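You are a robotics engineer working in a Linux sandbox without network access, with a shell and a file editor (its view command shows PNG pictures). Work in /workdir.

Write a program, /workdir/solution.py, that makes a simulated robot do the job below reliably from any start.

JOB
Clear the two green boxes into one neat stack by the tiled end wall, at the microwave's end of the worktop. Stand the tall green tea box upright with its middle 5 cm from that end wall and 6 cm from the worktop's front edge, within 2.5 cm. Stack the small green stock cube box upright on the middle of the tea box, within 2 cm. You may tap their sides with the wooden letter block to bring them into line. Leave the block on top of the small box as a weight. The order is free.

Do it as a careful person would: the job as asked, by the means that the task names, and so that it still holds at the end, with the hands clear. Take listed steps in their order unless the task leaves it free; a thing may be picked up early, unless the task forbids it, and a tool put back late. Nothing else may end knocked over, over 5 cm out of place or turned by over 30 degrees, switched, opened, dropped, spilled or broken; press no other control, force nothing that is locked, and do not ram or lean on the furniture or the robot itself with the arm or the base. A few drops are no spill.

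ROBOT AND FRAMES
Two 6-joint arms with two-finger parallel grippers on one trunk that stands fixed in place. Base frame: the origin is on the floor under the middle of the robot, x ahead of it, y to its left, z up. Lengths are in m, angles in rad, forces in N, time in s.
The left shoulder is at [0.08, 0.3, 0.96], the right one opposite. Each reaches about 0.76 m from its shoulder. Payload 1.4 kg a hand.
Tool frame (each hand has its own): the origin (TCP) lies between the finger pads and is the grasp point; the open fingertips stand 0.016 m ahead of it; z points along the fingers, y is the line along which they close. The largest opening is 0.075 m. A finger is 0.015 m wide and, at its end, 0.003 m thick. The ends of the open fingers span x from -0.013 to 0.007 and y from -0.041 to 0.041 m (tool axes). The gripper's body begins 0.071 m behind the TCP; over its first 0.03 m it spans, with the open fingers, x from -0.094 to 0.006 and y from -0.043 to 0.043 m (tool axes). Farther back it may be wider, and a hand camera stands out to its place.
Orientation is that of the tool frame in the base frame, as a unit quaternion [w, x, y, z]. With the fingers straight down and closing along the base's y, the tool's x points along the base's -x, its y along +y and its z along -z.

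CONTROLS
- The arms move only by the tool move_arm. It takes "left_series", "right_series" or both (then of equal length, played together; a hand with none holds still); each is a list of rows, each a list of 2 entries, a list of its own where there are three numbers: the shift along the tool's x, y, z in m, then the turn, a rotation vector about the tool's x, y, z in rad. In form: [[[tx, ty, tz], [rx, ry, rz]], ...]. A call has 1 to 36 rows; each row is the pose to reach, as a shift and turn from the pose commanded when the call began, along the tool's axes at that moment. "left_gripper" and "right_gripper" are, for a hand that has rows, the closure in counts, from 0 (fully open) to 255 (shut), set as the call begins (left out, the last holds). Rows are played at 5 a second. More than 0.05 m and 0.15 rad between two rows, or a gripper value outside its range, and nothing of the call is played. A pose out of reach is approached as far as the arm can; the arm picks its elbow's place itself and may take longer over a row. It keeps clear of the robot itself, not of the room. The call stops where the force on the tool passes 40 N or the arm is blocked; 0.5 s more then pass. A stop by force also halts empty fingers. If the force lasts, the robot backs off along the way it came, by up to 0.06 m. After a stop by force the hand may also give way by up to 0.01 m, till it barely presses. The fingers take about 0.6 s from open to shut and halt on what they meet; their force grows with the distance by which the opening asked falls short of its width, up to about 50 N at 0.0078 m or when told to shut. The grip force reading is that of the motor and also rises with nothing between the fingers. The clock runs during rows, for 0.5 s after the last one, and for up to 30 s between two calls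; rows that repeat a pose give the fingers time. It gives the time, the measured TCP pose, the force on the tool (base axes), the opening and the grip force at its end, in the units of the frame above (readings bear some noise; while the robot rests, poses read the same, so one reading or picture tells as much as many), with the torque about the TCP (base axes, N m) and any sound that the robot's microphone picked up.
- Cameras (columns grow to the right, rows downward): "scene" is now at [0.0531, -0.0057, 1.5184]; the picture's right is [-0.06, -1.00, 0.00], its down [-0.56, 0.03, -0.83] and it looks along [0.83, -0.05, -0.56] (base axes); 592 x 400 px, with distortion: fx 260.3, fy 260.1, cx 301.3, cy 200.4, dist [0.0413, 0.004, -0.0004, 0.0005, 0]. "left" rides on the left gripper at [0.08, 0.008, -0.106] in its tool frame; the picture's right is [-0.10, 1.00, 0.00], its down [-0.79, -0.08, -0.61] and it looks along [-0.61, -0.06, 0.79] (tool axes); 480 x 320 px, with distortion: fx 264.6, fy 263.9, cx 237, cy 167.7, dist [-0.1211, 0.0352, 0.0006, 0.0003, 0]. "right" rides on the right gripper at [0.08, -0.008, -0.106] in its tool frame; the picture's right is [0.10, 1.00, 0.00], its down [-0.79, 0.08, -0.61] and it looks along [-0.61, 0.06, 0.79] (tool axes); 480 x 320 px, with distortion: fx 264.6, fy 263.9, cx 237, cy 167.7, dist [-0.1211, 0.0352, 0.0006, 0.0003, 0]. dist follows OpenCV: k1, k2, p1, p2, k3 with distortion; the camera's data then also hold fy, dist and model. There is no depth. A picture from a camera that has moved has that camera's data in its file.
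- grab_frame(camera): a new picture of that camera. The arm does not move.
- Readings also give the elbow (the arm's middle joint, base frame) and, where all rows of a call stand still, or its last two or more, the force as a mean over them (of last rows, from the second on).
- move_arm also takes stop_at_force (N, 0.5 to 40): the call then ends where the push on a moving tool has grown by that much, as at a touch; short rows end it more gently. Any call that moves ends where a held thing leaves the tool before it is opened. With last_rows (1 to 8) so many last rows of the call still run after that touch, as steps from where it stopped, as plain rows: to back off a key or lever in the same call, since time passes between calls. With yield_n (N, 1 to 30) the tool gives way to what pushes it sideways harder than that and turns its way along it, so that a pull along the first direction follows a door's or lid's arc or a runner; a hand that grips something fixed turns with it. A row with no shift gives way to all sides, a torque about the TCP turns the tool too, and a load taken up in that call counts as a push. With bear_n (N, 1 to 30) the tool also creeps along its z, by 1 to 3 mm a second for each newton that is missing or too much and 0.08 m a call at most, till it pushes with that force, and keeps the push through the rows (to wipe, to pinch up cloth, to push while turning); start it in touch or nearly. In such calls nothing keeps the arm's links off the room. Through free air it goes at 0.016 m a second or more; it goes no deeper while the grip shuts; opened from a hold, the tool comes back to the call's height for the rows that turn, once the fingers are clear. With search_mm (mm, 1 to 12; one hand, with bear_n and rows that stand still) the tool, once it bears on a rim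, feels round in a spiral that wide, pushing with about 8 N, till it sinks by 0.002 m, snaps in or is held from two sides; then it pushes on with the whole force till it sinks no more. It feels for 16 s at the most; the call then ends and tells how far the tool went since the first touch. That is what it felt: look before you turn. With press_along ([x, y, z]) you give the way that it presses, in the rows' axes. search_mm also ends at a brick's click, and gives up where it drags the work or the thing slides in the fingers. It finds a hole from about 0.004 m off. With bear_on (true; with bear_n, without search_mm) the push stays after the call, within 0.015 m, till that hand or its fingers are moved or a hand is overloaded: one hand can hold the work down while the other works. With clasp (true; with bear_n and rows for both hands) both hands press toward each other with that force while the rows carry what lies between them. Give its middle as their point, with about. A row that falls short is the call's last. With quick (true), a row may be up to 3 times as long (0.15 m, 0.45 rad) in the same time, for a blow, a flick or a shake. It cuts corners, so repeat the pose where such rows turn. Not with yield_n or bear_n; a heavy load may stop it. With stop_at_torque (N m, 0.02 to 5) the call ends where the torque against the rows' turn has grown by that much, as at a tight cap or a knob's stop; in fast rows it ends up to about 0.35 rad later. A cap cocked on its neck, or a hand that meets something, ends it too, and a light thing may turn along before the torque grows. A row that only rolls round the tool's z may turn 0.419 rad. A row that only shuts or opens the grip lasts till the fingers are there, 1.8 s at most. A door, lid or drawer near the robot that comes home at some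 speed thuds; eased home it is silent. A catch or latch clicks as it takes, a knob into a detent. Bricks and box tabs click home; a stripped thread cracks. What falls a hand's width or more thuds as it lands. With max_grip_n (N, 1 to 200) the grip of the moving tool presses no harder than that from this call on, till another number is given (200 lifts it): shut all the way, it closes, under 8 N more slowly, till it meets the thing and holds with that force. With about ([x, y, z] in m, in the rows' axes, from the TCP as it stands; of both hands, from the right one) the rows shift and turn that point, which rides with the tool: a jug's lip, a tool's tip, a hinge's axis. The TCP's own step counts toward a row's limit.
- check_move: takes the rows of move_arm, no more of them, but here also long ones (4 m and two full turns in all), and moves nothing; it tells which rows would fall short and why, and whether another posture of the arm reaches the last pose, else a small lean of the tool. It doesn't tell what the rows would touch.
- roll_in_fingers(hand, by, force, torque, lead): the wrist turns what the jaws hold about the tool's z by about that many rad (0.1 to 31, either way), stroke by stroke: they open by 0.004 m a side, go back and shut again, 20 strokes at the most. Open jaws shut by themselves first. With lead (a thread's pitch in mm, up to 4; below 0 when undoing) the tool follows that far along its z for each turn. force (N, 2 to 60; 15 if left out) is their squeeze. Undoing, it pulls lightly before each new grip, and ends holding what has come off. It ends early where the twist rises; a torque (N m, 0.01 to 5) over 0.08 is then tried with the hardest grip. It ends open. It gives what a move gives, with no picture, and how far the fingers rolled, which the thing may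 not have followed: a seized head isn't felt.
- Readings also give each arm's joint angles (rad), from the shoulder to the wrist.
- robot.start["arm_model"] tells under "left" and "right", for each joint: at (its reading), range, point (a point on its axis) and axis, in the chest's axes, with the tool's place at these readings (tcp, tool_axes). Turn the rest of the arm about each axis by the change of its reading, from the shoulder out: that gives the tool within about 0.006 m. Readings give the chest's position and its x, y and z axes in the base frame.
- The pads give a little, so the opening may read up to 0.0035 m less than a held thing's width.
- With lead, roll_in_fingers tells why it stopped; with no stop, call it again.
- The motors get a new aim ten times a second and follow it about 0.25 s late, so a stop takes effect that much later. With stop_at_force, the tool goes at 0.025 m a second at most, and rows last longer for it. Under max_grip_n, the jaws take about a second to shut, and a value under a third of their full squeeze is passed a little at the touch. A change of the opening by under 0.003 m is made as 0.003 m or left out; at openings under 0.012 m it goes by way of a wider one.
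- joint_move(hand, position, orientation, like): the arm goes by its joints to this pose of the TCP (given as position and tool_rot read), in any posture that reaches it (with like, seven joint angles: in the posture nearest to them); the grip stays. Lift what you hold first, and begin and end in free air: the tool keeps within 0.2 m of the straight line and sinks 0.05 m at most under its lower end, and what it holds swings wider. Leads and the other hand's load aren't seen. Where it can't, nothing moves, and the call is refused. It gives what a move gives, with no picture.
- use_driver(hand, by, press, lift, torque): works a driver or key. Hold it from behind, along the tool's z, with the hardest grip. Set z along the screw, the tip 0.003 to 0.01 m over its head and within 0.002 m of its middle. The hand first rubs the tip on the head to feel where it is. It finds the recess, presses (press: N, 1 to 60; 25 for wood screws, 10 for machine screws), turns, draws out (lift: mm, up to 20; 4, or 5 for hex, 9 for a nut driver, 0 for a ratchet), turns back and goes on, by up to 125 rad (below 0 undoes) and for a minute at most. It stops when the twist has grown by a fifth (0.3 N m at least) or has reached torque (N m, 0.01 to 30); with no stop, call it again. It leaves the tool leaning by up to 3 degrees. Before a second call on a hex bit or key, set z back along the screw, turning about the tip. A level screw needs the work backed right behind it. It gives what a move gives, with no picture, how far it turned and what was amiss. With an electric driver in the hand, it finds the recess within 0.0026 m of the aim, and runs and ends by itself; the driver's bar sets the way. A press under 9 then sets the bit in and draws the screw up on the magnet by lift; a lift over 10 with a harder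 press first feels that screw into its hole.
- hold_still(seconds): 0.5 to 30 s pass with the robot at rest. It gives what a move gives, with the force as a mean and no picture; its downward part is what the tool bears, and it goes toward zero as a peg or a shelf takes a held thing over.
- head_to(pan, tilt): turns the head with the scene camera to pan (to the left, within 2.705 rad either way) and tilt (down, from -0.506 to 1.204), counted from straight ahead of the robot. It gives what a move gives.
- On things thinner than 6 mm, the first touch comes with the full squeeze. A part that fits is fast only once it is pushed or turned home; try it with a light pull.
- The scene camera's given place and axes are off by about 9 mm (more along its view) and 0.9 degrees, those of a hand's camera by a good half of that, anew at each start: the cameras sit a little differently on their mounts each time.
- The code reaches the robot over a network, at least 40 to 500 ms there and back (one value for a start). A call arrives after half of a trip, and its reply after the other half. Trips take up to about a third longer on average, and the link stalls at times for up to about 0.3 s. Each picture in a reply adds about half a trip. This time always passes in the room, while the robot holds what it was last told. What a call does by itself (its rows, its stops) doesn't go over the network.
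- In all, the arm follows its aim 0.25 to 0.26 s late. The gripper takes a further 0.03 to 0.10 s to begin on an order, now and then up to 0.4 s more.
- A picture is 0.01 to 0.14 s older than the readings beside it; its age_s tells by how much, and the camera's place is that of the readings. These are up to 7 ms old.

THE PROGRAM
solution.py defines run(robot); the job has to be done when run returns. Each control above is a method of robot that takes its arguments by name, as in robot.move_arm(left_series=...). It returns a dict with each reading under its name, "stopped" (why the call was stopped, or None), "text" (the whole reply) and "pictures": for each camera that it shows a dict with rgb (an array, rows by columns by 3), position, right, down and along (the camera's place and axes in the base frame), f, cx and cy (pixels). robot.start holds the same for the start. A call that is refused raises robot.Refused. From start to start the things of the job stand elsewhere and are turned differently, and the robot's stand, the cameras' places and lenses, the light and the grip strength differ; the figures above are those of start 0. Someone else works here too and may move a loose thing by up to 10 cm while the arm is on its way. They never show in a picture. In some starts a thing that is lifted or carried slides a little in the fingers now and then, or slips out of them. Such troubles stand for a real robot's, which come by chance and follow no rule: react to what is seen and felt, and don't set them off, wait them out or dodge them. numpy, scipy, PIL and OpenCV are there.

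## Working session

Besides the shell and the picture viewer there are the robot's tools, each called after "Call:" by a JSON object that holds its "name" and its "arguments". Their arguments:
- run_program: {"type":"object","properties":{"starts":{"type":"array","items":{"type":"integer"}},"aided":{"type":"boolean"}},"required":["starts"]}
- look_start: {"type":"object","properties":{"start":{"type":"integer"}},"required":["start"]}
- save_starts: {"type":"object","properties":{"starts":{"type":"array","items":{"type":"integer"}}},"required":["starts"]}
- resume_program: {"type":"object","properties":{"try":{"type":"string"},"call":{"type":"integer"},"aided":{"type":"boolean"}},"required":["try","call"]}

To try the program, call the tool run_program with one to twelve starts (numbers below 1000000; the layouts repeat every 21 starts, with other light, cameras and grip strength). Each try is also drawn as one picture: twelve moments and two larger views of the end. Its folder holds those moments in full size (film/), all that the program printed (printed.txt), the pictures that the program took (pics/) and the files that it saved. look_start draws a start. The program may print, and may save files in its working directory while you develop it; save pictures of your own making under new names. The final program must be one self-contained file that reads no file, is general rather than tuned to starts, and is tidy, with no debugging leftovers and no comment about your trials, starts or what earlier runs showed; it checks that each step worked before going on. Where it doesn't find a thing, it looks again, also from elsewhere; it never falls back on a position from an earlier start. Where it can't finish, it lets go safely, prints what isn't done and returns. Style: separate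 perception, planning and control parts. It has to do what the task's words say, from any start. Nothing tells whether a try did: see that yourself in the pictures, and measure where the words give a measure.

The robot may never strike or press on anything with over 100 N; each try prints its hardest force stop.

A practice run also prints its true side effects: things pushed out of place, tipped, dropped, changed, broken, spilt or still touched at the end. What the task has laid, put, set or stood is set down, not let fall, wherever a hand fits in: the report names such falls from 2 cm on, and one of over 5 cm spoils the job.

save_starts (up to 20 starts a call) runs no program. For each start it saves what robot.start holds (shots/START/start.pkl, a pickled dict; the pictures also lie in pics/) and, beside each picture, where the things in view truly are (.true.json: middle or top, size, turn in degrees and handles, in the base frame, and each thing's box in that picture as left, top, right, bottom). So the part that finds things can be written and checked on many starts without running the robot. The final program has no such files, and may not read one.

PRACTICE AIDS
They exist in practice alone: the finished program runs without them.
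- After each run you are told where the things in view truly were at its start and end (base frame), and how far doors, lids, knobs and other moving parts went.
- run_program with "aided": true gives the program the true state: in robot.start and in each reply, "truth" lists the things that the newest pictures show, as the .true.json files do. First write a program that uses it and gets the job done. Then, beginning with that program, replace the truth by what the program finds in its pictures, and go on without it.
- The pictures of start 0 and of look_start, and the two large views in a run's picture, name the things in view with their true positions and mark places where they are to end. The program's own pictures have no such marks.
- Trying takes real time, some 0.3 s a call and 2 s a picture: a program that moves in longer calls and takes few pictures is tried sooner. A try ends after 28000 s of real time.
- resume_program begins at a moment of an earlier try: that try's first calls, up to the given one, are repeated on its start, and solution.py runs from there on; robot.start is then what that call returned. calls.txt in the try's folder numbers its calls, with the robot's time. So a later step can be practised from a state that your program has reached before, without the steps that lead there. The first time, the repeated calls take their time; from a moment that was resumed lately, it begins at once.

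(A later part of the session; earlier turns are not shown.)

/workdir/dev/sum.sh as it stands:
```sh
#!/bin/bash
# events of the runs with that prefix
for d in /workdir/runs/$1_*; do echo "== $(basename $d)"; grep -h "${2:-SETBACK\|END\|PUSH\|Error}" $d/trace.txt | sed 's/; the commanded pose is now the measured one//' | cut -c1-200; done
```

Call:
{"name": "run_program", "arguments": {"starts": [64,65,72,73,74,75,76,77,78,79,80,84], "aided": true}}

```text
start 64: the program ran to its end; ended at 313 s after 219 calls; force stops 0; side effects: none; picture: runs/017_start64/film.png
truly, at the start (base frame, m): box of peppermint tea middle [0.651, 0.034, 0.975], turned -175.0 degrees; worktop over the washer top [0.831, 0.154, 0.91], turned -180.0 degrees; box of stock cubes middle [0.582, -0.416, 0.94], turned -180.0 degrees; letter block a middle [0.583, -0.169, 0.93], turned 61.0 degrees; washing machine power button middle [0.478, 0.314, 0.787], slid to -0.0 (shut 0.0, open 0.003); washing machine start button middle [0.478, 0.279, 0.745], slid to -0.0 (shut 0.0, open 0.003); washing machine programme dial middle [0.471, 0.521, 0.765], turned to 0.0 degrees (shut 0.0, open 240.0); stop button middle [0.732, -0.459, 0.953], slid to -0.0 (shut 0.0, open 0.002); door middle [0.748, -0.266, 1.043], turned to 0.0 degrees (shut 0.0, open 100.0); start button middle [0.732, -0.503, 0.953], slid to -0.0 (shut 0.0, open 0.002); time dial middle [0.723, -0.481, 1.048], turned to 0.0 degrees (shut 0.0, open 330.0); back door thumb-turn middle [0.45, -0.71, 0.95], turned to 90.0 degrees (shut 90.0, open 0.0); back door handle middle [0.411, -0.692, 1.07], turned to -0.0 degrees (shut 0.0, open 40.0)
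truly, at the end (base frame, m): box of peppermint tea middle [0.583, -0.478, 0.975], turned 165.0 degrees; worktop over the washer top [0.831, 0.154, 0.91], turned -180.0 degrees; box of stock cubes middle [0.577, -0.478, 1.07], turned 167.0 degrees; letter block a middle [0.572, -0.476, 1.12], turned 79.0 degrees; washing machine power button middle [0.478, 0.314, 0.787], slid to -0.0 (shut 0.0, open 0.003); washing machine start button middle [0.478, 0.279, 0.745], slid to -0.0 (shut 0.0, open 0.003); washing machine programme dial middle [0.471, 0.521, 0.765], turned to 0.0 degrees (shut 0.0, open 240.0); back door handle middle [0.411, -0.692, 1.07], turned to -0.0 degrees (shut 0.0, open 40.0); back door thumb-turn middle [0.45, -0.71, 0.95], turned to 90.0 degrees (shut 90.0, open 0.0); stop button middle [0.732, -0.459, 0.953], slid to -0.0 (shut 0.0, open 0.002); time dial middle [0.723, -0.481, 1.048], turned to 0.0 degrees (shut 0.0, open 330.0)
truly, parts that move: washing machine power button slides from 0 (shut) to 3 (open) mm: -0 at the start, -0 to -0 on the way, -0 at the end; washing machine start button slides from 0 (shut) to 3 (open) mm: -0 at the start, -0 to -0 on the way, -0 at the end; washing machine programme dial turns from 0 (shut) to 240 (open) degrees: 0 at the start, 0 to 0 on the way, 0 at the end; stop button slides from 0 (shut) to 2 (open) mm: -0 at the start, -0 to -0 on the way, -0 at the end; door turns from 0 (shut) to 100 (open) degrees: 0 at the start, 0 to 0 on the way, 0 at the end; start button slides from 0 (shut) to 2 (open) mm: -0 at the start, -0 to -0 on the way, -0 at the end; time dial turns from 0 (shut) to 330 (open) degrees: 0 at the start, 0 to 0 on the way, 0 at the end; back door thumb-turn turns from 90 (shut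) to 0 (open) degrees: 90 at the start, 90 to 90 on the way, 90 at the end
Done: the stack stands, with the block on top.

start 65: the program ran to its end; ended at 270 s after 199 calls; force stops 0; side effects: none; picture: runs/017_start65/film.png
truly, at the start (base frame, m): box of peppermint tea middle [0.583, 0.033, 0.975], turned 180.0 degrees; worktop over the washer top [0.781, 0.154, 0.91], turned -180.0 degrees; letter block a middle [0.542, -0.173, 0.93], turned -117.0 degrees; washing machine power button middle [0.428, 0.314, 0.787], slid to -0.0 (shut 0.0, open 0.003); washing machine start button middle [0.428, 0.279, 0.745], slid to -0.0 (shut 0.0, open 0.003); washing machine programme dial middle [0.421, 0.521, 0.765], turned to 0.0 degrees (shut 0.0, open 240.0); door middle [0.698, -0.266, 1.043], turned to 0.0 degrees (shut 0.0, open 100.0); time dial middle [0.673, -0.481, 1.048], turned to 0.0 degrees (shut 0.0, open 330.0); back door thumb-turn middle [0.4, -0.71, 0.95], turned to 90.0 degrees (shut 90.0, open 0.0); back door handle middle [0.361, -0.692, 1.07], turned to -0.0 degrees (shut 0.0, open 40.0)
truly, at the end (base frame, m): box of peppermint tea middle [0.535, -0.484, 0.975], turned 166.0 degrees; worktop over the washer top [0.781, 0.154, 0.91], turned -180.0 degrees; box of stock cubes middle [0.531, -0.484, 1.07], turned 166.0 degrees; letter block a middle [0.529, -0.483, 1.12], turned -102.0 degrees; washing machine power button middle [0.428, 0.314, 0.787], slid to -0.0 (shut 0.0, open 0.003); washing machine start button middle [0.428, 0.279, 0.745], slid to -0.0 (shut 0.0, open 0.003); washing machine programme dial middle [0.421, 0.521, 0.765], turned to 0.0 degrees (shut 0.0, open 240.0); back door handle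 middle [0.361, -0.692, 1.07], turned to -0.0 degrees (shut 0.0, open 40.0); back door thumb-turn middle [0.4, -0.71, 0.95], turned to 90.0 degrees (shut 90.0, open 0.0); stop button middle [0.682, -0.459, 0.953], slid to -0.0 (shut 0.0, open 0.002); door middle [0.698, -0.266, 1.043], turned to 0.0 degrees (shut 0.0, open 100.0); time dial middle [0.673, -0.481, 1.048], turned to 0.0 degrees (shut 0.0, open 330.0); start button middle [0.682, -0.503, 0.953], slid to -0.0 (shut 0.0, open 0.002)
truly, parts that move: washing machine power button slides from 0 (shut) to 3 (open) mm: -0 at the start, -0 to -0 on the way, -0 at the end; washing machine start button slides from 0 (shut) to 3 (open) mm: -0 at the start, -0 to -0 on the way, -0 at the end; washing machine programme dial turns from 0 (shut) to 240 (open) degrees: 0 at the start, 0 to 0 on the way, 0 at the end; door turns from 0 (shut) to 100 (open) degrees: 0 at the start, 0 to 0 on the way, 0 at the end; time dial turns from 0 (shut) to 330 (open) degrees: 0 at the start, 0 to 0 on the way, 0 at the end; back door thumb-turn turns from 90 (shut) to 0 (open) degrees: 90 at the start, 90 to 90 on the way, 90 at the end; back door handle turns from 0 (shut) to 40 (open) degrees: -0 at the start, -0 to -0 on the way, -0 at the end; stop button slides from 0 (shut) to 2 (open) mm: -0 at the start, -0 to -0 on the way, -0 at the end
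Done: the stack stands, with the block on top.

start 72: the program ran to its end; ended at 316 s after 237 calls; force stops 0; side effects: none; picture: runs/017_start72/film.png
truly, at the start (base frame, m): box of peppermint tea middle [0.597, 0.092, 0.975], turned -180.0 degrees; box of stock cubes middle [0.543, -0.285, 0.94], turned -180.0 degrees; letter block a middle [0.553, -0.14, 0.93], turned 116.0 degrees; washing machine power button middle [0.428, 0.314, 0.787], slid to -0.0 (shut 0.0, open 0.003); washing machine start button middle [0.428, 0.279, 0.745], slid to -0.0 (shut 0.0, open 0.003); washing machine programme dial middle [0.421, 0.521, 0.765], turned to 0.0 degrees (shut 0.0, open 240.0); door middle [0.698, -0.266, 1.043], turned to 0.0 degrees (shut 0.0, open 100.0); start button middle [0.682, -0.503, 0.953], slid to -0.0 (shut 0.0, open 0.002); time dial middle [0.673, -0.481, 1.048], turned to 0.0 degrees (shut 0.0, open 330.0); back door thumb-turn middle [0.4, -0.71, 0.95], turned to 90.0 degrees (shut 90.0, open 0.0); washing machine detergent drawer middle [0.494, 0.693, 0.757], slid to 0.0 (shut 0.0, open 0.16); back door handle middle [0.361, -0.692, 1.07], turned to -0.0 degrees (shut 0.0, open 40.0)
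truly, at the end (base frame, m): box of peppermint tea middle [0.533, -0.482, 0.975], turned 165.0 degrees; worktop over the washer top [0.781, 0.154, 0.91], turned -180.0 degrees; box of stock cubes middle [0.529, -0.481, 1.07], turned 165.0 degrees; letter block a middle [0.526, -0.48, 1.12], turned 76.0 degrees; washing machine power button middle [0.428, 0.314, 0.787], slid to -0.0 (shut 0.0, open 0.003); washing machine start button middle [0.428, 0.279, 0.745], slid to -0.0 (shut 0.0, open 0.003); washing machine programme dial middle [0.421, 0.521, 0.765], turned to 0.0 degrees (shut 0.0, open 240.0); back door handle middle [0.361, -0.692, 1.07], turned to -0.0 degrees (shut 0.0, open 40.0); stop button middle [0.682, -0.459, 0.953], slid to -0.0 (shut 0.0, open 0.002); back door thumb-turn middle [0.4, -0.71, 0.95], turned to 90.0 degrees (shut 90.0, open 0.0); door middle [0.698, -0.266, 1.043], turned to 0.0 degrees (shut 0.0, open 100.0); time dial middle [0.673, -0.481, 1.048], turned to 0.0 degrees (shut 0.0, open 330.0); start button middle [0.682, -0.503, 0.953], slid to -0.0 (shut 0.0, open 0.002)
truly, parts that move: washing machine power button slides from 0 (shut) to 3 (open) mm: -0 at the start, -0 to -0 on the way, -0 at the end; washing machine start button slides from 0 (shut) to 3 (open) mm: -0 at the start, -0 to -0 on the way, -0 at the end; washing machine programme dial turns from 0 (shut) to 240 (open) degrees: 0 at the start, 0 to 0 on the way, 0 at the end; door turns from 0 (shut) to 100 (open) degrees: 0 at the start, 0 to 0 on the way, 0 at the end; start button slides from 0 (shut) to 2 (open) mm: -0 at the start, -0 to -0 on the way, -0 at the end; time dial turns from 0 (shut) to 330 (open) degrees: 0 at the start, 0 to 0 on the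 way, 0 at the end; back door thumb-turn turns from 90 (shut) to 0 (open) degrees: 90 at the start, 90 to 90 on the way, 90 at the end; washing machine detergent drawer slides from 0 (shut) to 160 (open) mm: 0 at the start, 0 to 0 on the way, 0 at the end
Setback: the stock cube box is not where it was
Setback: the stock cube box has slid in the fingers
Setback: the letter block has slid in the fingers
Setback: the letter block has slid in the fingers
Done: the stack stands, with the block on top.

start 73: the program ran to its end; ended at 327 s after 256 calls; force stops 0; side effects: none; picture: runs/017_start73/film.png
truly, at the start (base frame, m): box of peppermint tea middle [0.66, 0.018, 0.975], turned -10.0 degrees; worktop over the washer top [0.831, 0.154, 0.91], turned -180.0 degrees; box of stock cubes middle [0.635, -0.209, 0.94], turned -180.0 degrees; letter block a middle [0.625, -0.132, 0.93], turned 38.0 degrees; washing machine power button middle [0.478, 0.314, 0.787], slid to -0.0 (shut 0.0, open 0.003); washing machine start button middle [0.478, 0.279, 0.745], slid to -0.0 (shut 0.0, open 0.003); washing machine programme dial middle [0.471, 0.521, 0.765], turned to 0.0 degrees (shut 0.0, open 240.0); stop button middle [0.732, -0.459, 0.953], slid to -0.0 (shut 0.0, open 0.002); door middle [0.748, -0.266, 1.043], turned to 0.0 degrees (shut 0.0, open 100.0); start button middle [0.732, -0.503, 0.953], slid to -0.0 (shut 0.0, open 0.002); time dial middle [0.723, -0.481, 1.048], turned to 0.0 degrees (shut 0.0, open 330.0); back door thumb-turn middle [0.45, -0.71, 0.95], turned to 90.0 degrees (shut 90.0, open 0.0); washing machine detergent drawer middle [0.544, 0.693, 0.757], slid to 0.0 (shut 0.0, open 0.16); back door handle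 middle [0.411, -0.692, 1.07], turned to -0.0 degrees (shut 0.0, open 40.0)
truly, at the end (base frame, m): box of peppermint tea middle [0.588, -0.482, 0.975], turned -15.0 degrees; worktop over the washer top [0.831, 0.154, 0.91], turned -180.0 degrees; box of stock cubes middle [0.584, -0.481, 1.07], turned 167.0 degrees; letter block a middle [0.584, -0.48, 1.12], turned -9.0 degrees; washing machine power button middle [0.478, 0.314, 0.787], slid to -0.0 (shut 0.0, open 0.003); washing machine start button middle [0.478, 0.279, 0.745], slid to -0.0 (shut 0.0, open 0.003); back door handle middle [0.411, -0.692, 1.07], turned to -0.0 degrees (shut 0.0, open 40.0); back door thumb-turn middle [0.45, -0.71, 0.95], turned to 90.0 degrees (shut 90.0, open 0.0); stop button middle [0.732, -0.459, 0.953], slid to -0.0 (shut 0.0, open 0.002); time dial middle [0.723, -0.481, 1.048], turned to 0.0 degrees (shut 0.0, open 330.0); door middle [0.748, -0.266, 1.043], turned to 0.0 degrees (shut 0.0, open 100.0); start button middle [0.732, -0.503, 0.953], slid to -0.0 (shut 0.0, open 0.002)
truly, parts that move: washing machine power button slides from 0 (shut) to 3 (open) mm: -0 at the start, -0 to -0 on the way, -0 at the end; washing machine start button slides from 0 (shut) to 3 (open) mm: -0 at the start, -0 to -0 on the way, -0 at the end; washing machine programme dial turns from 0 (shut) to 240 (open) degrees: 0 at the start, 0 to 0 on the way, 0 at the end; stop button slides from 0 (shut) to 2 (open) mm: -0 at the start, -0 to -0 on the way, -0 at the end; door turns from 0 (shut) to 100 (open) degrees: 0 at the start, 0 to 0 on the way, 0 at the end; start button slides from 0 (shut) to 2 (open) mm: -0 at the start, -0 to -0 on the way, -0 at the end; time dial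 turns from 0 (shut) to 330 (open) degrees: 0 at the start, 0 to 0 on the way, 0 at the end; back door thumb-turn turns from 90 (shut) to 0 (open) degrees: 90 at the start, 90 to 90 on the way, 90 at the end
Setback: the stock cube box has slid in the fingers
Setback: the stock cube box has slid in the fingers
Setback: the letter block has slid in the fingers
Done: the stack stands, with the block on top.

start 74: the program ran to its end; ended at 257 s after 213 calls; force stops 0; side effects: none; picture: runs/017_start74/film.png
truly, at the start (base frame, m): box of peppermint tea middle [0.627, 0.021, 0.975], turned 170.0 degrees; worktop over the washer top [0.831, 0.154, 0.91], turned -180.0 degrees; box of stock cubes middle [0.625, -0.346, 0.94], turned -180.0 degrees; letter block a middle [0.596, -0.184, 0.93], turned -57.0 degrees; washing machine power button middle [0.478, 0.314, 0.787], slid to -0.0 (shut 0.0, open 0.003); washing machine start button middle [0.478, 0.279, 0.745], slid to -0.0 (shut 0.0, open 0.003); washing machine programme dial middle [0.471, 0.521, 0.765], turned to 0.0 degrees (shut 0.0, open 240.0); stop button middle [0.732, -0.459, 0.953], slid to -0.0 (shut 0.0, open 0.002); door middle [0.748, -0.266, 1.043], turned to 0.0 degrees (shut 0.0, open 100.0); start button middle [0.732, -0.503, 0.953], slid to -0.0 (shut 0.0, open 0.002); time dial middle [0.723, -0.481, 1.048], turned to 0.0 degrees (shut 0.0, open 330.0); back door handle middle [0.411, -0.692, 1.07], turned to -0.0 degrees (shut 0.0, open 40.0); washing machine detergent drawer middle [0.544, 0.693, 0.757], slid to 0.0 (shut 0.0, open 0.16)
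truly, at the end (base frame, m): box of peppermint tea middle [0.585, -0.486, 0.975], turned 165.0 degrees; worktop over the washer top [0.831, 0.154, 0.91], turned -180.0 degrees; box of stock cubes middle [0.584, -0.488, 1.07], turned 167.0 degrees; letter block a middle [0.578, -0.488, 1.12], turned -101.0 degrees; washing machine power button middle [0.478, 0.314, 0.787], slid to -0.0 (shut 0.0, open 0.003); washing machine start button middle [0.478, 0.279, 0.745], slid to -0.0 (shut 0.0, open 0.003); back door handle middle [0.411, -0.692, 1.07], turned to -0.0 degrees (shut 0.0, open 40.0); back door thumb-turn middle [0.45, -0.71, 0.95], turned to 90.0 degrees (shut 90.0, open 0.0); stop button middle [0.732, -0.459, 0.953], slid to -0.0 (shut 0.0, open 0.002)
truly, parts that move: washing machine power button slides from 0 (shut) to 3 (open) mm: -0 at the start, -0 to -0 on the way, -0 at the end; washing machine start button slides from 0 (shut) to 3 (open) mm: -0 at the start, -0 to -0 on the way, -0 at the end; washing machine programme dial turns from 0 (shut) to 240 (open) degrees: 0 at the start, 0 to 0 on the way, 0 at the end; stop button slides from 0 (shut) to 2 (open) mm: -0 at the start, -0 to -0 on the way, -0 at the end; door turns from 0 (shut) to 100 (open) degrees: 0 at the start, 0 to 0 on the way, 0 at the end; start button slides from 0 (shut) to 2 (open) mm: -0 at the start, -0 to -0 on the way, -0 at the end; time dial turns from 0 (shut) to 330 (open) degrees: 0 at the start, 0 to 0 on the way, 0 at the end; back door handle turns from 0 (shut) to 40 (open) degrees: -0 at the start, -0 to -0 on the way, -0 at the end
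Setback: the stock cube box is not where it was
Done: the stack stands, with the block on top.

start 75: the program ran to its end; ended at 389 s after 268 calls; force stops 0; side effects: none; picture: runs/017_start75/film.png
truly, at the start (base frame, m): box of peppermint tea middle [0.626, 0.007, 0.975], turned -87.0 degrees; worktop over the washer top [0.781, 0.154, 0.91], turned -180.0 degrees; letter block a middle [0.562, -0.107, 0.93], turned -74.0 degrees; washing machine power button middle [0.428, 0.314, 0.787], slid to -0.0 (shut 0.0, open 0.003); washing machine start button middle [0.428, 0.279, 0.745], slid to -0.0 (shut 0.0, open 0.003); washing machine programme dial middle [0.421, 0.521, 0.765], turned to 0.0 degrees (shut 0.0, open 240.0); door middle [0.698, -0.266, 1.043], turned to 0.0 degrees (shut 0.0, open 100.0); time dial middle [0.673, -0.481, 1.048], turned to 0.0 degrees (shut 0.0, open 330.0); back door thumb-turn middle [0.4, -0.71, 0.95], turned to 90.0 degrees (shut 90.0, open 0.0); back door handle middle [0.361, -0.692, 1.07], turned to -0.0 degrees (shut 0.0, open 40.0)
truly, at the end (base frame, m): box of peppermint tea middle [0.535, -0.48, 0.975], turned -15.0 degrees; worktop over the washer top [0.781, 0.154, 0.91], turned -180.0 degrees; box of stock cubes middle [0.532, -0.483, 1.07], turned 166.0 degrees; letter block a middle [0.53, -0.482, 1.12], turned -102.0 degrees; washing machine power button middle [0.428, 0.314, 0.787], slid to -0.0 (shut 0.0, open 0.003); washing machine start button middle [0.428, 0.279, 0.745], slid to -0.0 (shut 0.0, open 0.003); back door handle middle [0.361, -0.692, 1.07], turned to -0.0 degrees (shut 0.0, open 40.0); back door thumb-turn middle [0.4, -0.71, 0.95], turned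 to 90.0 degrees (shut 90.0, open 0.0); stop button middle [0.682, -0.459, 0.953], slid to -0.0 (shut 0.0, open 0.002); time dial middle [0.673, -0.481, 1.048], turned to 0.0 degrees (shut 0.0, open 330.0); door middle [0.698, -0.266, 1.043], turned to 0.0 degrees (shut 0.0, open 100.0); start button middle [0.682, -0.503, 0.953], slid to -0.0 (shut 0.0, open 0.002)
truly, parts that move: washing machine power button slides from 0 (shut) to 3 (open) mm: -0 at the start, -0 to -0 on the way, -0 at the end; washing machine start button slides from 0 (shut) to 3 (open) mm: -0 at the start, -0 to -0 on the way, -0 at the end; washing machine programme dial turns from 0 (shut) to 240 (open) degrees: 0 at the start, 0 to 0 on the way, 0 at the end; door turns from 0 (shut) to 100 (open) degrees: 0 at the start, 0 to 0 on the way, 0 at the end; time dial turns from 0 (shut) to 330 (open) degrees: 0 at the start, 0 to 0 on the way, 0 at the end; back door thumb-turn turns from 90 (shut) to 0 (open) degrees: 90 at the start, 90 to 90 on the way, 90 at the end; back door handle turns from 0 (shut) to 40 (open) degrees: -0 at the start, -0 to -0 on the way, -0 at the end; stop button slides from 0 (shut) to 2 (open) mm: -0 at the start, -0 to -0 on the way, -0 at the end
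Setback: the stock cube box is not where it was
Setback: the letter block has slid in the fingers
Setback: the letter block has slid in the fingers
Done: the stack stands, with the block on top.

start 76: the program ran to its end; ended at 335 s after 216 calls; force stops 0; side effects: none; picture: runs/017_start76/film.png
truly, at the start (base frame, m): box of peppermint tea middle [0.62, 0.052, 0.975], turned -83.0 degrees; worktop over the washer top [0.781, 0.154, 0.91], turned -180.0 degrees; box of stock cubes middle [0.55, -0.255, 0.94], turned -180.0 degrees; letter block a middle [0.561, -0.128, 0.93], turned 115.0 degrees; washing machine power button middle [0.428, 0.314, 0.787], slid to -0.0 (shut 0.0, open 0.003); washing machine start button middle [0.428, 0.279, 0.745], slid to -0.0 (shut 0.0, open 0.003); washing machine programme dial middle [0.421, 0.521, 0.765], turned to 0.0 degrees (shut 0.0, open 240.0); door middle [0.698, -0.266, 1.043], turned to 0.0 degrees (shut 0.0, open 100.0); start button middle [0.682, -0.503, 0.953], slid to -0.0 (shut 0.0, open 0.002); time dial middle [0.673, -0.481, 1.048], turned to 0.0 degrees (shut 0.0, open 330.0); back door thumb-turn middle [0.4, -0.71, 0.95], turned to 90.0 degrees (shut 90.0, open 0.0); back door handle middle [0.361, -0.692, 1.07], turned to -0.0 degrees (shut 0.0, open 40.0)
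truly, at the end (base frame, m): box of peppermint tea middle [0.536, -0.485, 0.975], turned -15.0 degrees; worktop over the washer top [0.781, 0.154, 0.91], turned -180.0 degrees; box of stock cubes middle [0.534, -0.485, 1.07], turned 167.0 degrees; letter block a middle [0.533, -0.484, 1.12], turned 79.0 degrees; washing machine power button middle [0.428, 0.314, 0.787], slid to -0.0 (shut 0.0, open 0.003); washing machine start button middle [0.428, 0.279, 0.745], slid to -0.0 (shut 0.0, open 0.003); washing machine programme dial middle [0.421, 0.521, 0.765], turned to 0.0 degrees (shut 0.0, open 240.0); back door handle middle [0.361, -0.692, 1.07], turned to -0.0 degrees (shut 0.0, open 40.0); back door thumb-turn middle [0.4, -0.71, 0.95], turned to 90.0 degrees (shut 90.0, open 0.0); stop button middle [0.682, -0.459, 0.953], slid to -0.0 (shut 0.0, open 0.002); door middle [0.698, -0.266, 1.043], turned to 0.0 degrees (shut 0.0, open 100.0); time dial middle [0.673, -0.481, 1.048], turned to 0.0 degrees (shut 0.0, open 330.0); start button middle [0.682, -0.503, 0.953], slid to -0.0 (shut 0.0, open 0.002)
truly, parts that move: washing machine power button slides from 0 (shut) to 3 (open) mm: -0 at the start, -0 to -0 on the way, -0 at the end; washing machine start button slides from 0 (shut) to 3 (open) mm: -0 at the start, -0 to -0 on the way, -0 at the end; washing machine programme dial turns from 0 (shut) to 240 (open) degrees: 0 at the start, 0 to 0 on the way, 0 at the end; door turns from 0 (shut) to 100 (open) degrees: 0 at the start, 0 to 0 on the way, 0 at the end; start button slides from 0 (shut) to 2 (open) mm: -0 at the start, -0 to -0 on the way, -0 at the end; time dial turns from 0 (shut) to 330 (open) degrees: 0 at the start, 0 to 0 on the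 way, 0 at the end; back door thumb-turn turns from 90 (shut) to 0 (open) degrees: 90 at the start, 90 to 90 on the way, 90 at the end; back door handle turns from 0 (shut) to 40 (open) degrees: -0 at the start, -0 to -0 on the way, -0 at the end
Done: the stack stands, with the block on top.

start 77: the program ran to its end; ended at 309 s after 258 calls; force stops 0; side effects: none; picture: runs/017_start77/film.png
truly, at the start (base frame, m): box of peppermint tea middle [0.666, 0.125, 0.975], turned -90.0 degrees; box of stock cubes middle [0.628, -0.366, 0.94], turned -180.0 degrees; letter block a middle [0.636, -0.105, 0.93], turned -75.0 degrees; washing machine power button middle [0.478, 0.314, 0.787], slid to -0.0 (shut 0.0, open 0.003); washing machine start button middle [0.478, 0.279, 0.745], slid to -0.0 (shut 0.0, open 0.003); washing machine programme dial middle [0.471, 0.521, 0.765], turned to 0.0 degrees (shut 0.0, open 240.0); stop button middle [0.732, -0.459, 0.953], slid to -0.0 (shut 0.0, open 0.002); door middle [0.748, -0.266, 1.043], turned to 0.0 degrees (shut 0.0, open 100.0); start button middle [0.732, -0.503, 0.953], slid to -0.0 (shut 0.0, open 0.002); time dial middle [0.723, -0.481, 1.048], turned to 0.0 degrees (shut 0.0, open 330.0); back door handle middle [0.411, -0.692, 1.07], turned to -0.0 degrees (shut 0.0, open 40.0); washing machine detergent drawer middle [0.544, 0.693, 0.757], slid to 0.0 (shut 0.0, open 0.16)
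truly, at the end (base frame, m): box of peppermint tea middle [0.583, -0.483, 0.975], turned -15.0 degrees; worktop over the washer top [0.831, 0.154, 0.91], turned -180.0 degrees; box of stock cubes middle [0.581, -0.484, 1.07], turned 164.0 degrees; letter block a middle [0.579, -0.483, 1.12], turned -104.0 degrees; washing machine power button middle [0.478, 0.314, 0.787], slid to -0.0 (shut 0.0, open 0.003); washing machine start button middle [0.478, 0.279, 0.745], slid to -0.0 (shut 0.0, open 0.003); back door handle middle [0.411, -0.692, 1.07], turned to -0.0 degrees (shut 0.0, open 40.0); back door thumb-turn middle [0.45, -0.71, 0.95], turned to 90.0 degrees (shut 90.0, open 0.0)
truly, parts that move: washing machine power button slides from 0 (shut) to 3 (open) mm: -0 at the start, -0 to -0 on the way, -0 at the end; washing machine start button slides from 0 (shut) to 3 (open) mm: -0 at the start, -0 to -0 on the way, -0 at the end; washing machine programme dial turns from 0 (shut) to 240 (open) degrees: 0 at the start, 0 to 0 on the way, 0 at the end; stop button slides from 0 (shut) to 2 (open) mm: -0 at the start, -0 to -0 on the way, -0 at the end; door turns from 0 (shut) to 100 (open) degrees: 0 at the start, 0 to 0 on the way, 0 at the end; start button slides from 0 (shut) to 2 (open) mm: -0 at the start, -0 to -0 on the way, -0 at the end; time dial turns from 0 (shut) to 330 (open) degrees: 0 at the start, 0 to 0 on the way, 0 at the end; back door handle turns from 0 (shut) to 40 (open) degrees: -0 at the start, -0 to -0 on the way, -0 at the end
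Done: the stack stands, with the block on top.

start 78: the program ran to its end; ended at 411 s after 240 calls; force stops 0; side effects: none; picture: runs/017_start78/film.png
truly, at the start (base frame, m): box of peppermint tea middle [0.636, 0.004, 0.975], turned 87.0 degrees; worktop over the washer top [0.831, 0.154, 0.91], turned -180.0 degrees; box of stock cubes middle [0.639, -0.313, 0.94], turned -180.0 degrees; letter block a middle [0.588, -0.113, 0.93], turned -40.0 degrees; washing machine power button middle [0.478, 0.314, 0.787], slid to -0.0 (shut 0.0, open 0.003); washing machine start button middle [0.478, 0.279, 0.745], slid to -0.0 (shut 0.0, open 0.003); washing machine programme dial middle [0.471, 0.521, 0.765], turned to 0.0 degrees (shut 0.0, open 240.0); stop button middle [0.732, -0.459, 0.953], slid to -0.0 (shut 0.0, open 0.002); door middle [0.748, -0.266, 1.043], turned to 0.0 degrees (shut 0.0, open 100.0); start button middle [0.732, -0.503, 0.953], slid to -0.0 (shut 0.0, open 0.002); time dial middle [0.723, -0.481, 1.048], turned to 0.0 degrees (shut 0.0, open 330.0); back door handle middle [0.411, -0.692, 1.07], turned to -0.0 degrees (shut 0.0, open 40.0); washing machine detergent drawer middle [0.544, 0.693, 0.757], slid to 0.0 (shut 0.0, open 0.16)
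truly, at the end (base frame, m): box of peppermint tea middle [0.586, -0.482, 0.975], turned 165.0 degrees; worktop over the washer top [0.831, 0.154, 0.91], turned -180.0 degrees; box of stock cubes middle [0.586, -0.484, 1.07], turned 167.0 degrees; letter block a middle [0.586, -0.483, 1.12], turned -101.0 degrees; washing machine power button middle [0.478, 0.314, 0.787], slid to -0.0 (shut 0.0, open 0.003); washing machine start button middle [0.478, 0.279, 0.745], slid to -0.0 (shut 0.0, open 0.003); back door handle middle [0.411, -0.692, 1.07], turned to -0.0 degrees (shut 0.0, open 40.0); back door thumb-turn middle [0.45, -0.71, 0.95], turned to 90.0 degrees (shut 90.0, open 0.0); stop button middle [0.732, -0.459, 0.953], slid to -0.0 (shut 0.0, open 0.002); time dial middle [0.723, -0.481, 1.048], turned to 0.0 degrees (shut 0.0, open 330.0); door middle [0.748, -0.266, 1.043], turned to 0.0 degrees (shut 0.0, open 100.0)
truly, parts that move: washing machine power button slides from 0 (shut) to 3 (open) mm: -0 at the start, -0 to -0 on the way, -0 at the end; washing machine start button slides from 0 (shut) to 3 (open) mm: -0 at the start, -0 to -0 on the way, -0 at the end; washing machine programme dial turns from 0 (shut) to 240 (open) degrees: 0 at the start, 0 to 0 on the way, 0 at the end; stop button slides from 0 (shut) to 2 (open) mm: -0 at the start, -0 to -0 on the way, -0 at the end; door turns from 0 (shut) to 100 (open) degrees: 0 at the start, 0 to 0 on the way, 0 at the end; start button slides from 0 (shut) to 2 (open) mm: -0 at the start, -0 to -0 on the way, -0 at the end; time dial turns from 0 (shut) to 330 (open) degrees: 0 at the start, 0 to 0 on the way, 0 at the end; back door handle turns from 0 (shut) to 40 (open) degrees: -0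 at the start, -0 to -0 on the way, -0 at the end
Done: the stack stands, with the block on top.

start 79: the program ran to its end; ended at 310 s after 236 calls; force stops 0; side effects: none; picture: runs/017_start79/film.png
truly, at the start (base frame, m): box of peppermint tea middle [0.659, 0.116, 0.975], turned 100.0 degrees; box of stock cubes middle [0.684, -0.277, 0.94], turned -180.0 degrees; letter block a middle [0.596, -0.183, 0.93], turned -27.0 degrees; washing machine power button middle [0.478, 0.314, 0.787], slid to -0.0 (shut 0.0, open 0.003); washing machine start button middle [0.478, 0.279, 0.745], slid to -0.0 (shut 0.0, open 0.003); washing machine programme dial middle [0.471, 0.521, 0.765], turned to 0.0 degrees (shut 0.0, open 240.0); stop button middle [0.732, -0.459, 0.953], slid to -0.0 (shut 0.0, open 0.002); door middle [0.748, -0.266, 1.043], turned to 0.0 degrees (shut 0.0, open 100.0); start button middle [0.732, -0.503, 0.953], slid to -0.0 (shut 0.0, open 0.002); time dial middle [0.723, -0.481, 1.048], turned to 0.0 degrees (shut 0.0, open 330.0); washing machine detergent drawer middle [0.544, 0.693, 0.757], slid to 0.0 (shut 0.0, open 0.16)
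truly, at the end (base frame, m): box of peppermint tea middle [0.585, -0.482, 0.975], turned 165.0 degrees; worktop over the washer top [0.831, 0.154, 0.91], turned -180.0 degrees; box of stock cubes middle [0.582, -0.481, 1.07], turned 167.0 degrees; letter block a middle [0.581, -0.479, 1.12], turned -10.0 degrees; washing machine power button middle [0.478, 0.314, 0.787], slid to -0.0 (shut 0.0, open 0.003); washing machine start button middle [0.478, 0.279, 0.745], slid to -0.0 (shut 0.0, open 0.003); back door handle middle [0.411, -0.692, 1.07], turned to -0.0 degrees (shut 0.0, open 40.0); back door thumb-turn middle [0.45, -0.71, 0.95], turned to 90.0 degrees (shut 90.0, open 0.0); stop button middle [0.732, -0.459, 0.953], slid to -0.0 (shut 0.0, open 0.002)
truly, parts that move: washing machine power button slides from 0 (shut) to 3 (open) mm: -0 at the start, -0 to -0 on the way, -0 at the end; washing machine start button slides from 0 (shut) to 3 (open) mm: -0 at the start, -0 to -0 on the way, -0 at the end; washing machine programme dial turns from 0 (shut) to 240 (open) degrees: 0 at the start, 0 to 0 on the way, 0 at the end; stop button slides from 0 (shut) to 2 (open) mm: -0 at the start, -0 to -0 on the way, -0 at the end; door turns from 0 (shut) to 100 (open) degrees: 0 at the start, 0 to 0 on the way, 0 at the end; start button slides from 0 (shut) to 2 (open) mm: -0 at the start, -0 to -0 on the way, -0 at the end; time dial turns from 0 (shut) to 330 (open) degrees: 0 at the start, 0 to 0 on the way, 0 at the end; washing machine detergent drawer slides from 0 (shut) to 160 (open) mm: 0 at the start, 0 to 0 on the way, 0 at the end
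Setback: the letter block is not where it was
Done: the stack stands, with the block on top.

start 80: the program ran to its end; ended at 338 s after 270 calls; force stops 0; side effects: none; picture: runs/017_start80/film.png
truly, at the start (base frame, m): box of peppermint tea middle [0.67, 0.07, 0.975], turned -99.0 degrees; worktop over the washer top [0.831, 0.154, 0.91], turned -180.0 degrees; box of stock cubes middle [0.583, -0.31, 0.94], turned -180.0 degrees; letter block a middle [0.625, -0.214, 0.93], turned 67.0 degrees; washing machine power button middle [0.478, 0.314, 0.787], slid to -0.0 (shut 0.0, open 0.003); washing machine start button middle [0.478, 0.279, 0.745], slid to -0.0 (shut 0.0, open 0.003); washing machine programme dial middle [0.471, 0.521, 0.765], turned to 0.0 degrees (shut 0.0, open 240.0); stop button middle [0.732, -0.459, 0.953], slid to -0.0 (shut 0.0, open 0.002); door middle [0.748, -0.266, 1.043], turned to 0.0 degrees (shut 0.0, open 100.0); start button middle [0.732, -0.503, 0.953], slid to -0.0 (shut 0.0, open 0.002); time dial middle [0.723, -0.481, 1.048], turned to 0.0 degrees (shut 0.0, open 330.0); back door handle middle [0.411, -0.692, 1.07], turned to -0.0 degrees (shut 0.0, open 40.0); washing machine detergent drawer middle [0.544, 0.693, 0.757], slid to 0.0 (shut 0.0, open 0.16)
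truly, at the end (base frame, m): box of peppermint tea middle [0.591, -0.482, 0.975], turned -15.0 degrees; worktop over the washer top [0.831, 0.154, 0.91], turned -180.0 degrees; box of stock cubes middle [0.589, -0.482, 1.07], turned 165.0 degrees; letter block a middle [0.586, -0.481, 1.12], turned 76.0 degrees; washing machine power button middle [0.478, 0.314, 0.787], slid to -0.0 (shut 0.0, open 0.003); washing machine start button middle [0.478, 0.279, 0.745], slid to -0.0 (shut 0.0, open 0.003); back door handle middle [0.411, -0.692, 1.07], turned to -0.0 degrees (shut 0.0, open 40.0); back door thumb-turn middle [0.45, -0.71, 0.95], turned to 90.0 degrees (shut 90.0, open 0.0); stop button middle [0.732, -0.459, 0.953], slid to -0.0 (shut 0.0, open 0.002)
truly, parts that move: washing machine power button slides from 0 (shut) to 3 (open) mm: -0 at the start, -0 to -0 on the way, -0 at the end; washing machine start button slides from 0 (shut) to 3 (open) mm: -0 at the start, -0 to -0 on the way, -0 at the end; washing machine programme dial turns from 0 (shut) to 240 (open) degrees: 0 at the start, 0 to 0 on the way, 0 at the end; stop button slides from 0 (shut) to 2 (open) mm: -0 at the start, -0 to -0 on the way, -0 at the end; door turns from 0 (shut) to 100 (open) degrees: 0 at the start, 0 to 0 on the way, 0 at the end; start button slides from 0 (shut) to 2 (open) mm: -0 at the start, -0 to -0 on the way, -0 at the end; time dial turns from 0 (shut) to 330 (open) degrees: 0 at the start, 0 to 0 on the way, 0 at the end; back door handle turns from 0 (shut) to 40 (open) degrees: -0 at the start, -0 to -0 on the way, -0 at the end
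Setback: the stock cube box is not where it was
Done: the stack stands, with the block on top.

start 84: the program ran to its end; ended at 656 s after 370 calls; force stops 0; side effects: letter block a tipped; picture: runs/017_start84/film.png
truly, at the start (base frame, m): box of peppermint tea middle [0.638, 0.079, 0.975], turned -100.0 degrees; worktop over the washer top [0.831, 0.154, 0.91], turned -180.0 degrees; box of stock cubes middle [0.576, -0.312, 0.94], turned -180.0 degrees; letter block a middle [0.605, -0.135, 0.93], turned -53.0 degrees; washing machine power button middle [0.478, 0.314, 0.787], slid to -0.0 (shut 0.0, open 0.003); washing machine start button middle [0.478, 0.279, 0.745], slid to -0.0 (shut 0.0, open 0.003); washing machine programme dial middle [0.471, 0.521, 0.765], turned to 0.0 degrees (shut 0.0, open 240.0); stop button middle [0.732, -0.459, 0.953], slid to -0.0 (shut 0.0, open 0.002); door middle [0.748, -0.266, 1.043], turned to 0.0 degrees (shut 0.0, open 100.0); start button middle [0.732, -0.503, 0.953], slid to -0.0 (shut 0.0, open 0.002); time dial middle [0.723, -0.481, 1.048], turned to 0.0 degrees (shut 0.0, open 330.0); washing machine detergent drawer middle [0.544, 0.693, 0.757], slid to 0.0 (shut 0.0, open 0.16); back door handle middle [0.411, -0.692, 1.07], turned to -0.0 degrees (shut 0.0, open 40.0)
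truly, at the end (base frame, m): box of peppermint tea middle [0.581, -0.493, 0.975], turned -15.0 degrees; worktop over the washer top [0.831, 0.154, 0.91], turned -180.0 degrees; box of stock cubes middle [0.578, -0.496, 1.07], turned 166.0 degrees; letter block a middle [0.574, -0.497, 1.12], turned -15.0 degrees; washing machine power button middle [0.478, 0.314, 0.787], slid to -0.0 (shut 0.0, open 0.003); washing machine start button middle [0.478, 0.279, 0.745], slid to -0.0 (shut 0.0, open 0.003); back door handle middle [0.411, -0.692, 1.07], turned to -0.0 degrees (shut 0.0, open 40.0); back door thumb-turn middle [0.45, -0.71, 0.95], turned to 90.0 degrees (shut 90.0, open 0.0); stop button middle [0.732, -0.459, 0.953], slid to -0.0 (shut 0.0, open 0.002); time dial middle [0.723, -0.481, 1.048], turned to 0.0 degrees (shut 0.0, open 330.0)
truly, parts that move: washing machine power button slides from 0 (shut) to 3 (open) mm: -0 at the start, -0 to -0 on the way, -0 at the end; washing machine start button slides from 0 (shut) to 3 (open) mm: -0 at the start, -0 to -0 on the way, -0 at the end; washing machine programme dial turns from 0 (shut) to 240 (open) degrees: 0 at the start, 0 to 0 on the way, 0 at the end; stop button slides from 0 (shut) to 2 (open) mm: -0 at the start, -0 to -0 on the way, -0 at the end; door turns from 0 (shut) to 100 (open) degrees: 0 at the start, 0 to 0 on the way, 0 at the end; start button slides from 0 (shut) to 2 (open) mm: -0 at the start, -0 to -0 on the way, -0 at the end; time dial turns from 0 (shut) to 330 (open) degrees: 0 at the start, 0 to 0 on the way, 0 at the end; washing machine detergent drawer slides from 0 (shut) to 160 (open) mm: 0 at the start, 0 to 0 on the way, 0 at the end
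Setback: the letter block has slid in the fingers
Setback: the letter block has slid in the fingers
Setback: stopped in row 6 (right hand): the held thing left the tool; the commanded pose is now the measured one
Setback: the letter block has slid in the fingers
Done: the stack stands, with the block on top.
```

```bash
cd /workdir && dev/sum.sh 017 "SETBACK.*\(sli\|left the\)" | grep -v "^==" | cut -c1-140; awk '/TRANSFER block/{f=1} /TRANSFER (tea|stock)|PUSH/{f=0} f && (/TRANSFER|block \[|SETBACK|grip r 0|bl\*/)' runs/017_start84/trace.txt | sed 's/cor\[.*\(bl\*\)/\1/; s/te\[.*bl\[/bl[/' | cut -c1-150
```

```text
 30  41.3 SETBACK the stock cube box has slid in the fingers | te[597 92 975] y-180 t0 st[625 -291 940] y-180 t0 bl[553 -140 930] y116 t0
 55  77.9 SETBACK the letter block has slid in the fingers | te[597 92 975] y-180 t0 st[626 -290 940] y-180 t0 bl[622 -168 930] y90 t0
191 253.6 SETBACK the letter block has slid in the fingers | te[533 -482 975] y165 t0 st[529 -481 1070] y165 t0 bl[562 -358 930] y77 t0
 20  26.2 SETBACK the stock cube box has slid in the fingers | te[660 18 975] y-10 t0 st[640 -209 940] y-180 t0 bl[625 -132 930] y38 t0
 48  63.7 SETBACK the stock cube box has slid in the fingers | te[660 18 975] y-10 t0 st[678 -293 950] y180 t0 bl[625 -132 930] y38 t0
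202 260.2 SETBACK the letter block has slid in the fingers | te[588 -482 975] y-15 t0 st[585 -481 1070] y167 t0 bl[593 -151 930] y1 t0
203 292.0 SETBACK the letter block has slid in the fingers | te[535 -480 975] y-15 t0 st[532 -483 1070] y166 t0 bl[550 -150 930] y-89 t0
228 330.7 SETBACK the letter block has slid in the fingers | te[535 -480 975] y-15 t0 st[532 -483 1070] y166 t0 bl[578 -360 930] y-104 t0
 49  65.8 SETBACK the letter block has slid in the fingers | te[638 79 975] y-100 t0 st[670 -297 940] y-179 t0 bl[674 -174 930] y-90 t0
245 374.6 SETBACK the letter block has slid in the fingers | te[581 -493 975] y-15 t0 st[578 -496 1070] y166 t0 bl[624 -373 944] y-104 t1
275 439.8 SETBACK stopped in row 6 (right hand): the held thing left the tool | te[581 -493 975] y-15 t0 st[578 -496 1070] y166 t0 bl[626 -3
324 565.3 SETBACK the letter block has slid in the fingers | te[581 -493 975] y-15 t0 st[578 -496 1070] y166 t0 bl[623 -371 931] y-16 t180
 33  44.1 TRANSFER block right az39 p52 to [681 -175 930] m3 | bl[605 -135 930] y-53 t0
 45  60.9     grip r 0 ->39.7 14.1
 46  62.0     move r [607 -133 952] err [-1 1 -3] [0 1 0] lead [2 1 15] F [5 0 -0] block [602 -134 942] y-50 t1
 47  62.0   look#19 right ['block'] -> block,edge,tea | bl*[5 3 0] -1
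 48  65.8     move r [681 -175 952] err [-1 1 3] [1 -0 1] lead [1 1 -4] F [-5 -1 -0] block [674 -174 930] y-90 t0
 49  65.8   look#20 right ['block'] -> block,stock | bl*[2 5 2] 0
 49  65.8 SETBACK the letter block has slid in the fingers | bl[674 -174 930] y-90 t0
 50  68.0     grip r 0 ->39.7 13.2
 51  69.2     move r [677 -169 949] err [2 0 6] [1 -1 -0] lead [-2 2 -10] F [-6 -2 1] block [676 -173 930] y-90 t1
199 272.6 TRANSFER block right az0 p52 to [591 -188 930] m3 | bl[676 -173 930] y-90 t0
213 306.2     grip r 0 ->39.7 14.3
214 307.3     move r [676 -169 946] err [-0 -1 -3] [-0 0 0] lead [1 2 3] F [-2 -1 -2] block [676 -175 943] y-90 t0
215 307.3   look#80 right ['block'] -> block | bl*[1 5 0] 0
216 309.6     move r [590 -188 945] err [-1 -0 -4] [0 1 0] lead [1 3 10] F [6 2 -0] block [588 -193 941] y-90 t1
217 309.6   look#81 right ['block'] -> block | bl*[2 5 1] 0
218 311.5     move r [589 -188 925] err [-0 1 4] [0 -0 0] lead [-0 2 -4] F [1 0 2] block [588 -192 930] y-90 t0
219 312.6     move r [589 -188 925] err [1 1 4] [0 -1 -0] lead [-1 0 -8] F [-1 -0 2] block [588 -192 930] y-90 t1
225 321.1 TRANSFER block right az0 p70 to [578 -494 1121] m-5 | bl[589 -192 930] y-91 t0
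239 369.1     grip r 0 ->39.7 12.3
240 370.2     move r [592 -189 951] err [-1 -1 -6] [-0 1 -0] lead [3 0 17] F [0 1 -3] block [587 -193 939] y-90 t1
241 371.2     move r [592 -189 951] err [-0 -1 2] [0 -0 -0] lead [3 0 14] F [1 0 -3] block [588 -193 948] y-90 t0
242 371.2   look#90 right ['block'] -> block | bl*[3 4 1] 0
243 374.6     move r [629 -369 950] err [-1 -2 -3] [-0 0 -0] lead [2 -2 1] F [-4 2 1] block [624 -373 944] y-104 t1
244 374.6   look#91 right ['block'] ->  | bl*[3 2 -1] -0
245 374.6   look#92 right ['block'] ->  | bl*[3 2 -1] -0
245 374.6 SETBACK the letter block has slid in the fingers | bl[624 -373 944] y-104 t1
246 377.4     grip r 0 ->39.7 12.0
247 378.9     move r [628 -371 930] err [0 -1 3] [-0 -1 -0] lead [-1 -1 -9] F [-0 0 3] block [624 -374 930] y-104 t1
248 380.0     move r [628 -371 930] err [0 -1 3] [-0 -1 0] lead [-2 -0 -12] F [-3 0 3] block [624 -374 930] y-104 t1
255 391.6 TRANSFER block right az-15 p70 to [578 -494 1120] m-6 | bl[624 -375 930] y-104 t0
269 432.5     grip r 0 ->39.7 14.0
270 433.6     move r [626 -372 951] err [-3 0 -8] [-0 1 0] lead [4 -0 19] F [0 -0 -5] block [621 -376 937] y-105 t1
271 434.6     move r [626 -372 951] err [1 1 3] [0 0 0] lead [3 -1 16] F [-2 -1 -3] block [624 -376 948] y-105 t0
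272 434.6   look#101 right ['block'] -> block,tea | bl*[2 3 4] 0
273 436.3     move r [629 -369 950] err [-0 -3 2] [-0 -0 -1] lead [3 2 -1] F [-1 1 0] block [626 -376 945] y-105 t0
274 436.3   look#102 right ['block'] -> block | bl*[2 4 3] 0
275 439.8 SETBACK stopped in row 6 (right hand): the held thing left the tool; the commanded pose is now the measured one | bl[626 -376 945] y-105 t0
276 441.5     grip r 0 ->0.0 38.4
280 449.5 TRANSFER block right az33 p52 to [592 -228 930] m3 | bl[626 -376 945] y-105 t0
295 498.2     grip r 0 ->39.7 13.4
296 499.2     move r [665 -228 948] err [-1 1 -3] [1 1 0] lead [2 -0 6] F [-12 0 -4] block [658 -229 942] y34 t179
297 499.2   look#110 right ['block'] -> block | bl*[5 0 0] -1
298 502.6     move r [593 -228 947] err [-1 2 -2] [0 1 0] lead [1 1 9] F [1 -0 -1] block [586 -228 942] y1 t179
299 502.6   look#111 right ['block'] -> block | bl*[4 2 2] -1
300 504.5     move r [592 -226 927] err [0 1 5] [0 -0 0] lead [-1 0 -8] F [1 -0 1] block [586 -227 930] y1 t179
301 505.6     move r [592 -226 927] err [1 1 4] [0 -1 0] lead [-2 -1 -12] F [-1 -1 4] block [587 -226 930] y1 t179
307 513.9 TRANSFER block right az1 p70 to [579 -494 1120] m-5 | bl[587 -226 930] y1 t179
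320 561.3     grip r 0 ->39.7 14.0
321 562.3     move r [591 -224 952] err [-1 -1 -4] [-0 1 -0] lead [3 -0 15] F [0 0 -4] block [585 -228 941] y0 t179
322 562.3   look#119 right ['block'] -> block | bl*[3 4 0] 1
323 565.3     move r [631 -370 952] err [-2 -1 -1] [-0 0 0] lead [3 -3 -1] F [-5 1 -0] block [623 -371 931] y-16 t180
324 565.3   look#120 right ['block'] -> block,tea | bl*[-2 3 -2] 2
324 565.3 SETBACK the letter block has slid in the fingers | bl[623 -371 931] y-16 t180
325 567.5     grip r 0 ->39.8 15.4
326 568.6     move r [629 -370 948] err [0 -0 1] [-0 -1 -0] lead [-2 -2 -9] F [2 0 2] block [623 -371 930] y-16 t180
333 580.5 TRANSFER block right az-17 p70 to [579 -494 1120] m-6 | bl[623 -371 930] y-16 t180
347 628.1     grip r 0 ->39.7 14.4
348 629.2     move r [625 -370 953] err [-3 -2 -6] [-0 1 -0] lead [4 -2 17] F [-0 1 -3] block [620 -373 939] y-18 t179
349 630.2     move r [625 -370 953] err [0 -1 1] [-0 0 -0] lead [4 -1 17] F [0 0 -3] block [622 -373 946] y-18 t180
350 630.2   look#129 right ['block'] -> block,tea | bl*[2 3 2] 0
351 630.2   look#130 right ['block'] -> block,tea | bl*[2 3 2] 0
352 634.4     move r [630 -369 1156] err [-2 -2 -1] [0 0 -1] lead [2 -1 -0] F [-9 1 -6] block [626 -373 1148] y-15 t179
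353 634.4   look#131 right ['block'] -> block | bl*[1 2 1] 1
354 637.2     move r [580 -495 1156] err [-1 -2 -4] [-0 1 -1] lead [-2 -0 11] F [4 -2 2] block [576 -499 1144] y-15 t179
355 637.2   look#132 right ['block'] -> block,stock | bl*[3 1 1] 0
356 638.8     move r [580 -495 1156] err [-1 -2 -3] [-0 0 -1] lead [-2 0 14] F [1 -0 -2] block [576 -498 1146] y-15 t179
357 638.8   look#133 scene ['tea', 'stock'] -> edge,stock,tea | bl*[2 1 1] 0
358 640.2     move r [579 -494 1156] err [-1 -2 1] [-0 -0 -1] lead [-2 1 13] F [3 -1 0] block [575 -498 1150] y-15 t179
359 641.2     move r [579 -494 1156] err [-1 -1 1] [-0 0 -0] lead [-1 0 10] F [1 0 -0] block [575 -497 1150] y-14 t179
360 641.2   look#134 right ['block'] -> block | bl*[3 2 1] -0
361 641.2   look#135 scene ['tea', 'stock'] -> edge,stock,tea | bl*[3 2 1] -0
362 644.0     move r [579 -496 1122] err [-1 0 5] [-0 -1 0] lead [-1 -0 2] F [6 -2 2] block [574 -497 1120] y-14 t180
363 645.0     move r [579 -496 1122] err [-0 -0 4] [-0 -1 -0] lead [-0 -0 -7] F [-0 1 1] block [575 -497 1120] y-15 t180
364 646.1     move r [579 -496 1122] err [-1 0 3] [-0 -1 -0] lead [1 -1 -8] F [-4 2 -2] block [574 -497 1120] y-15 t180
```

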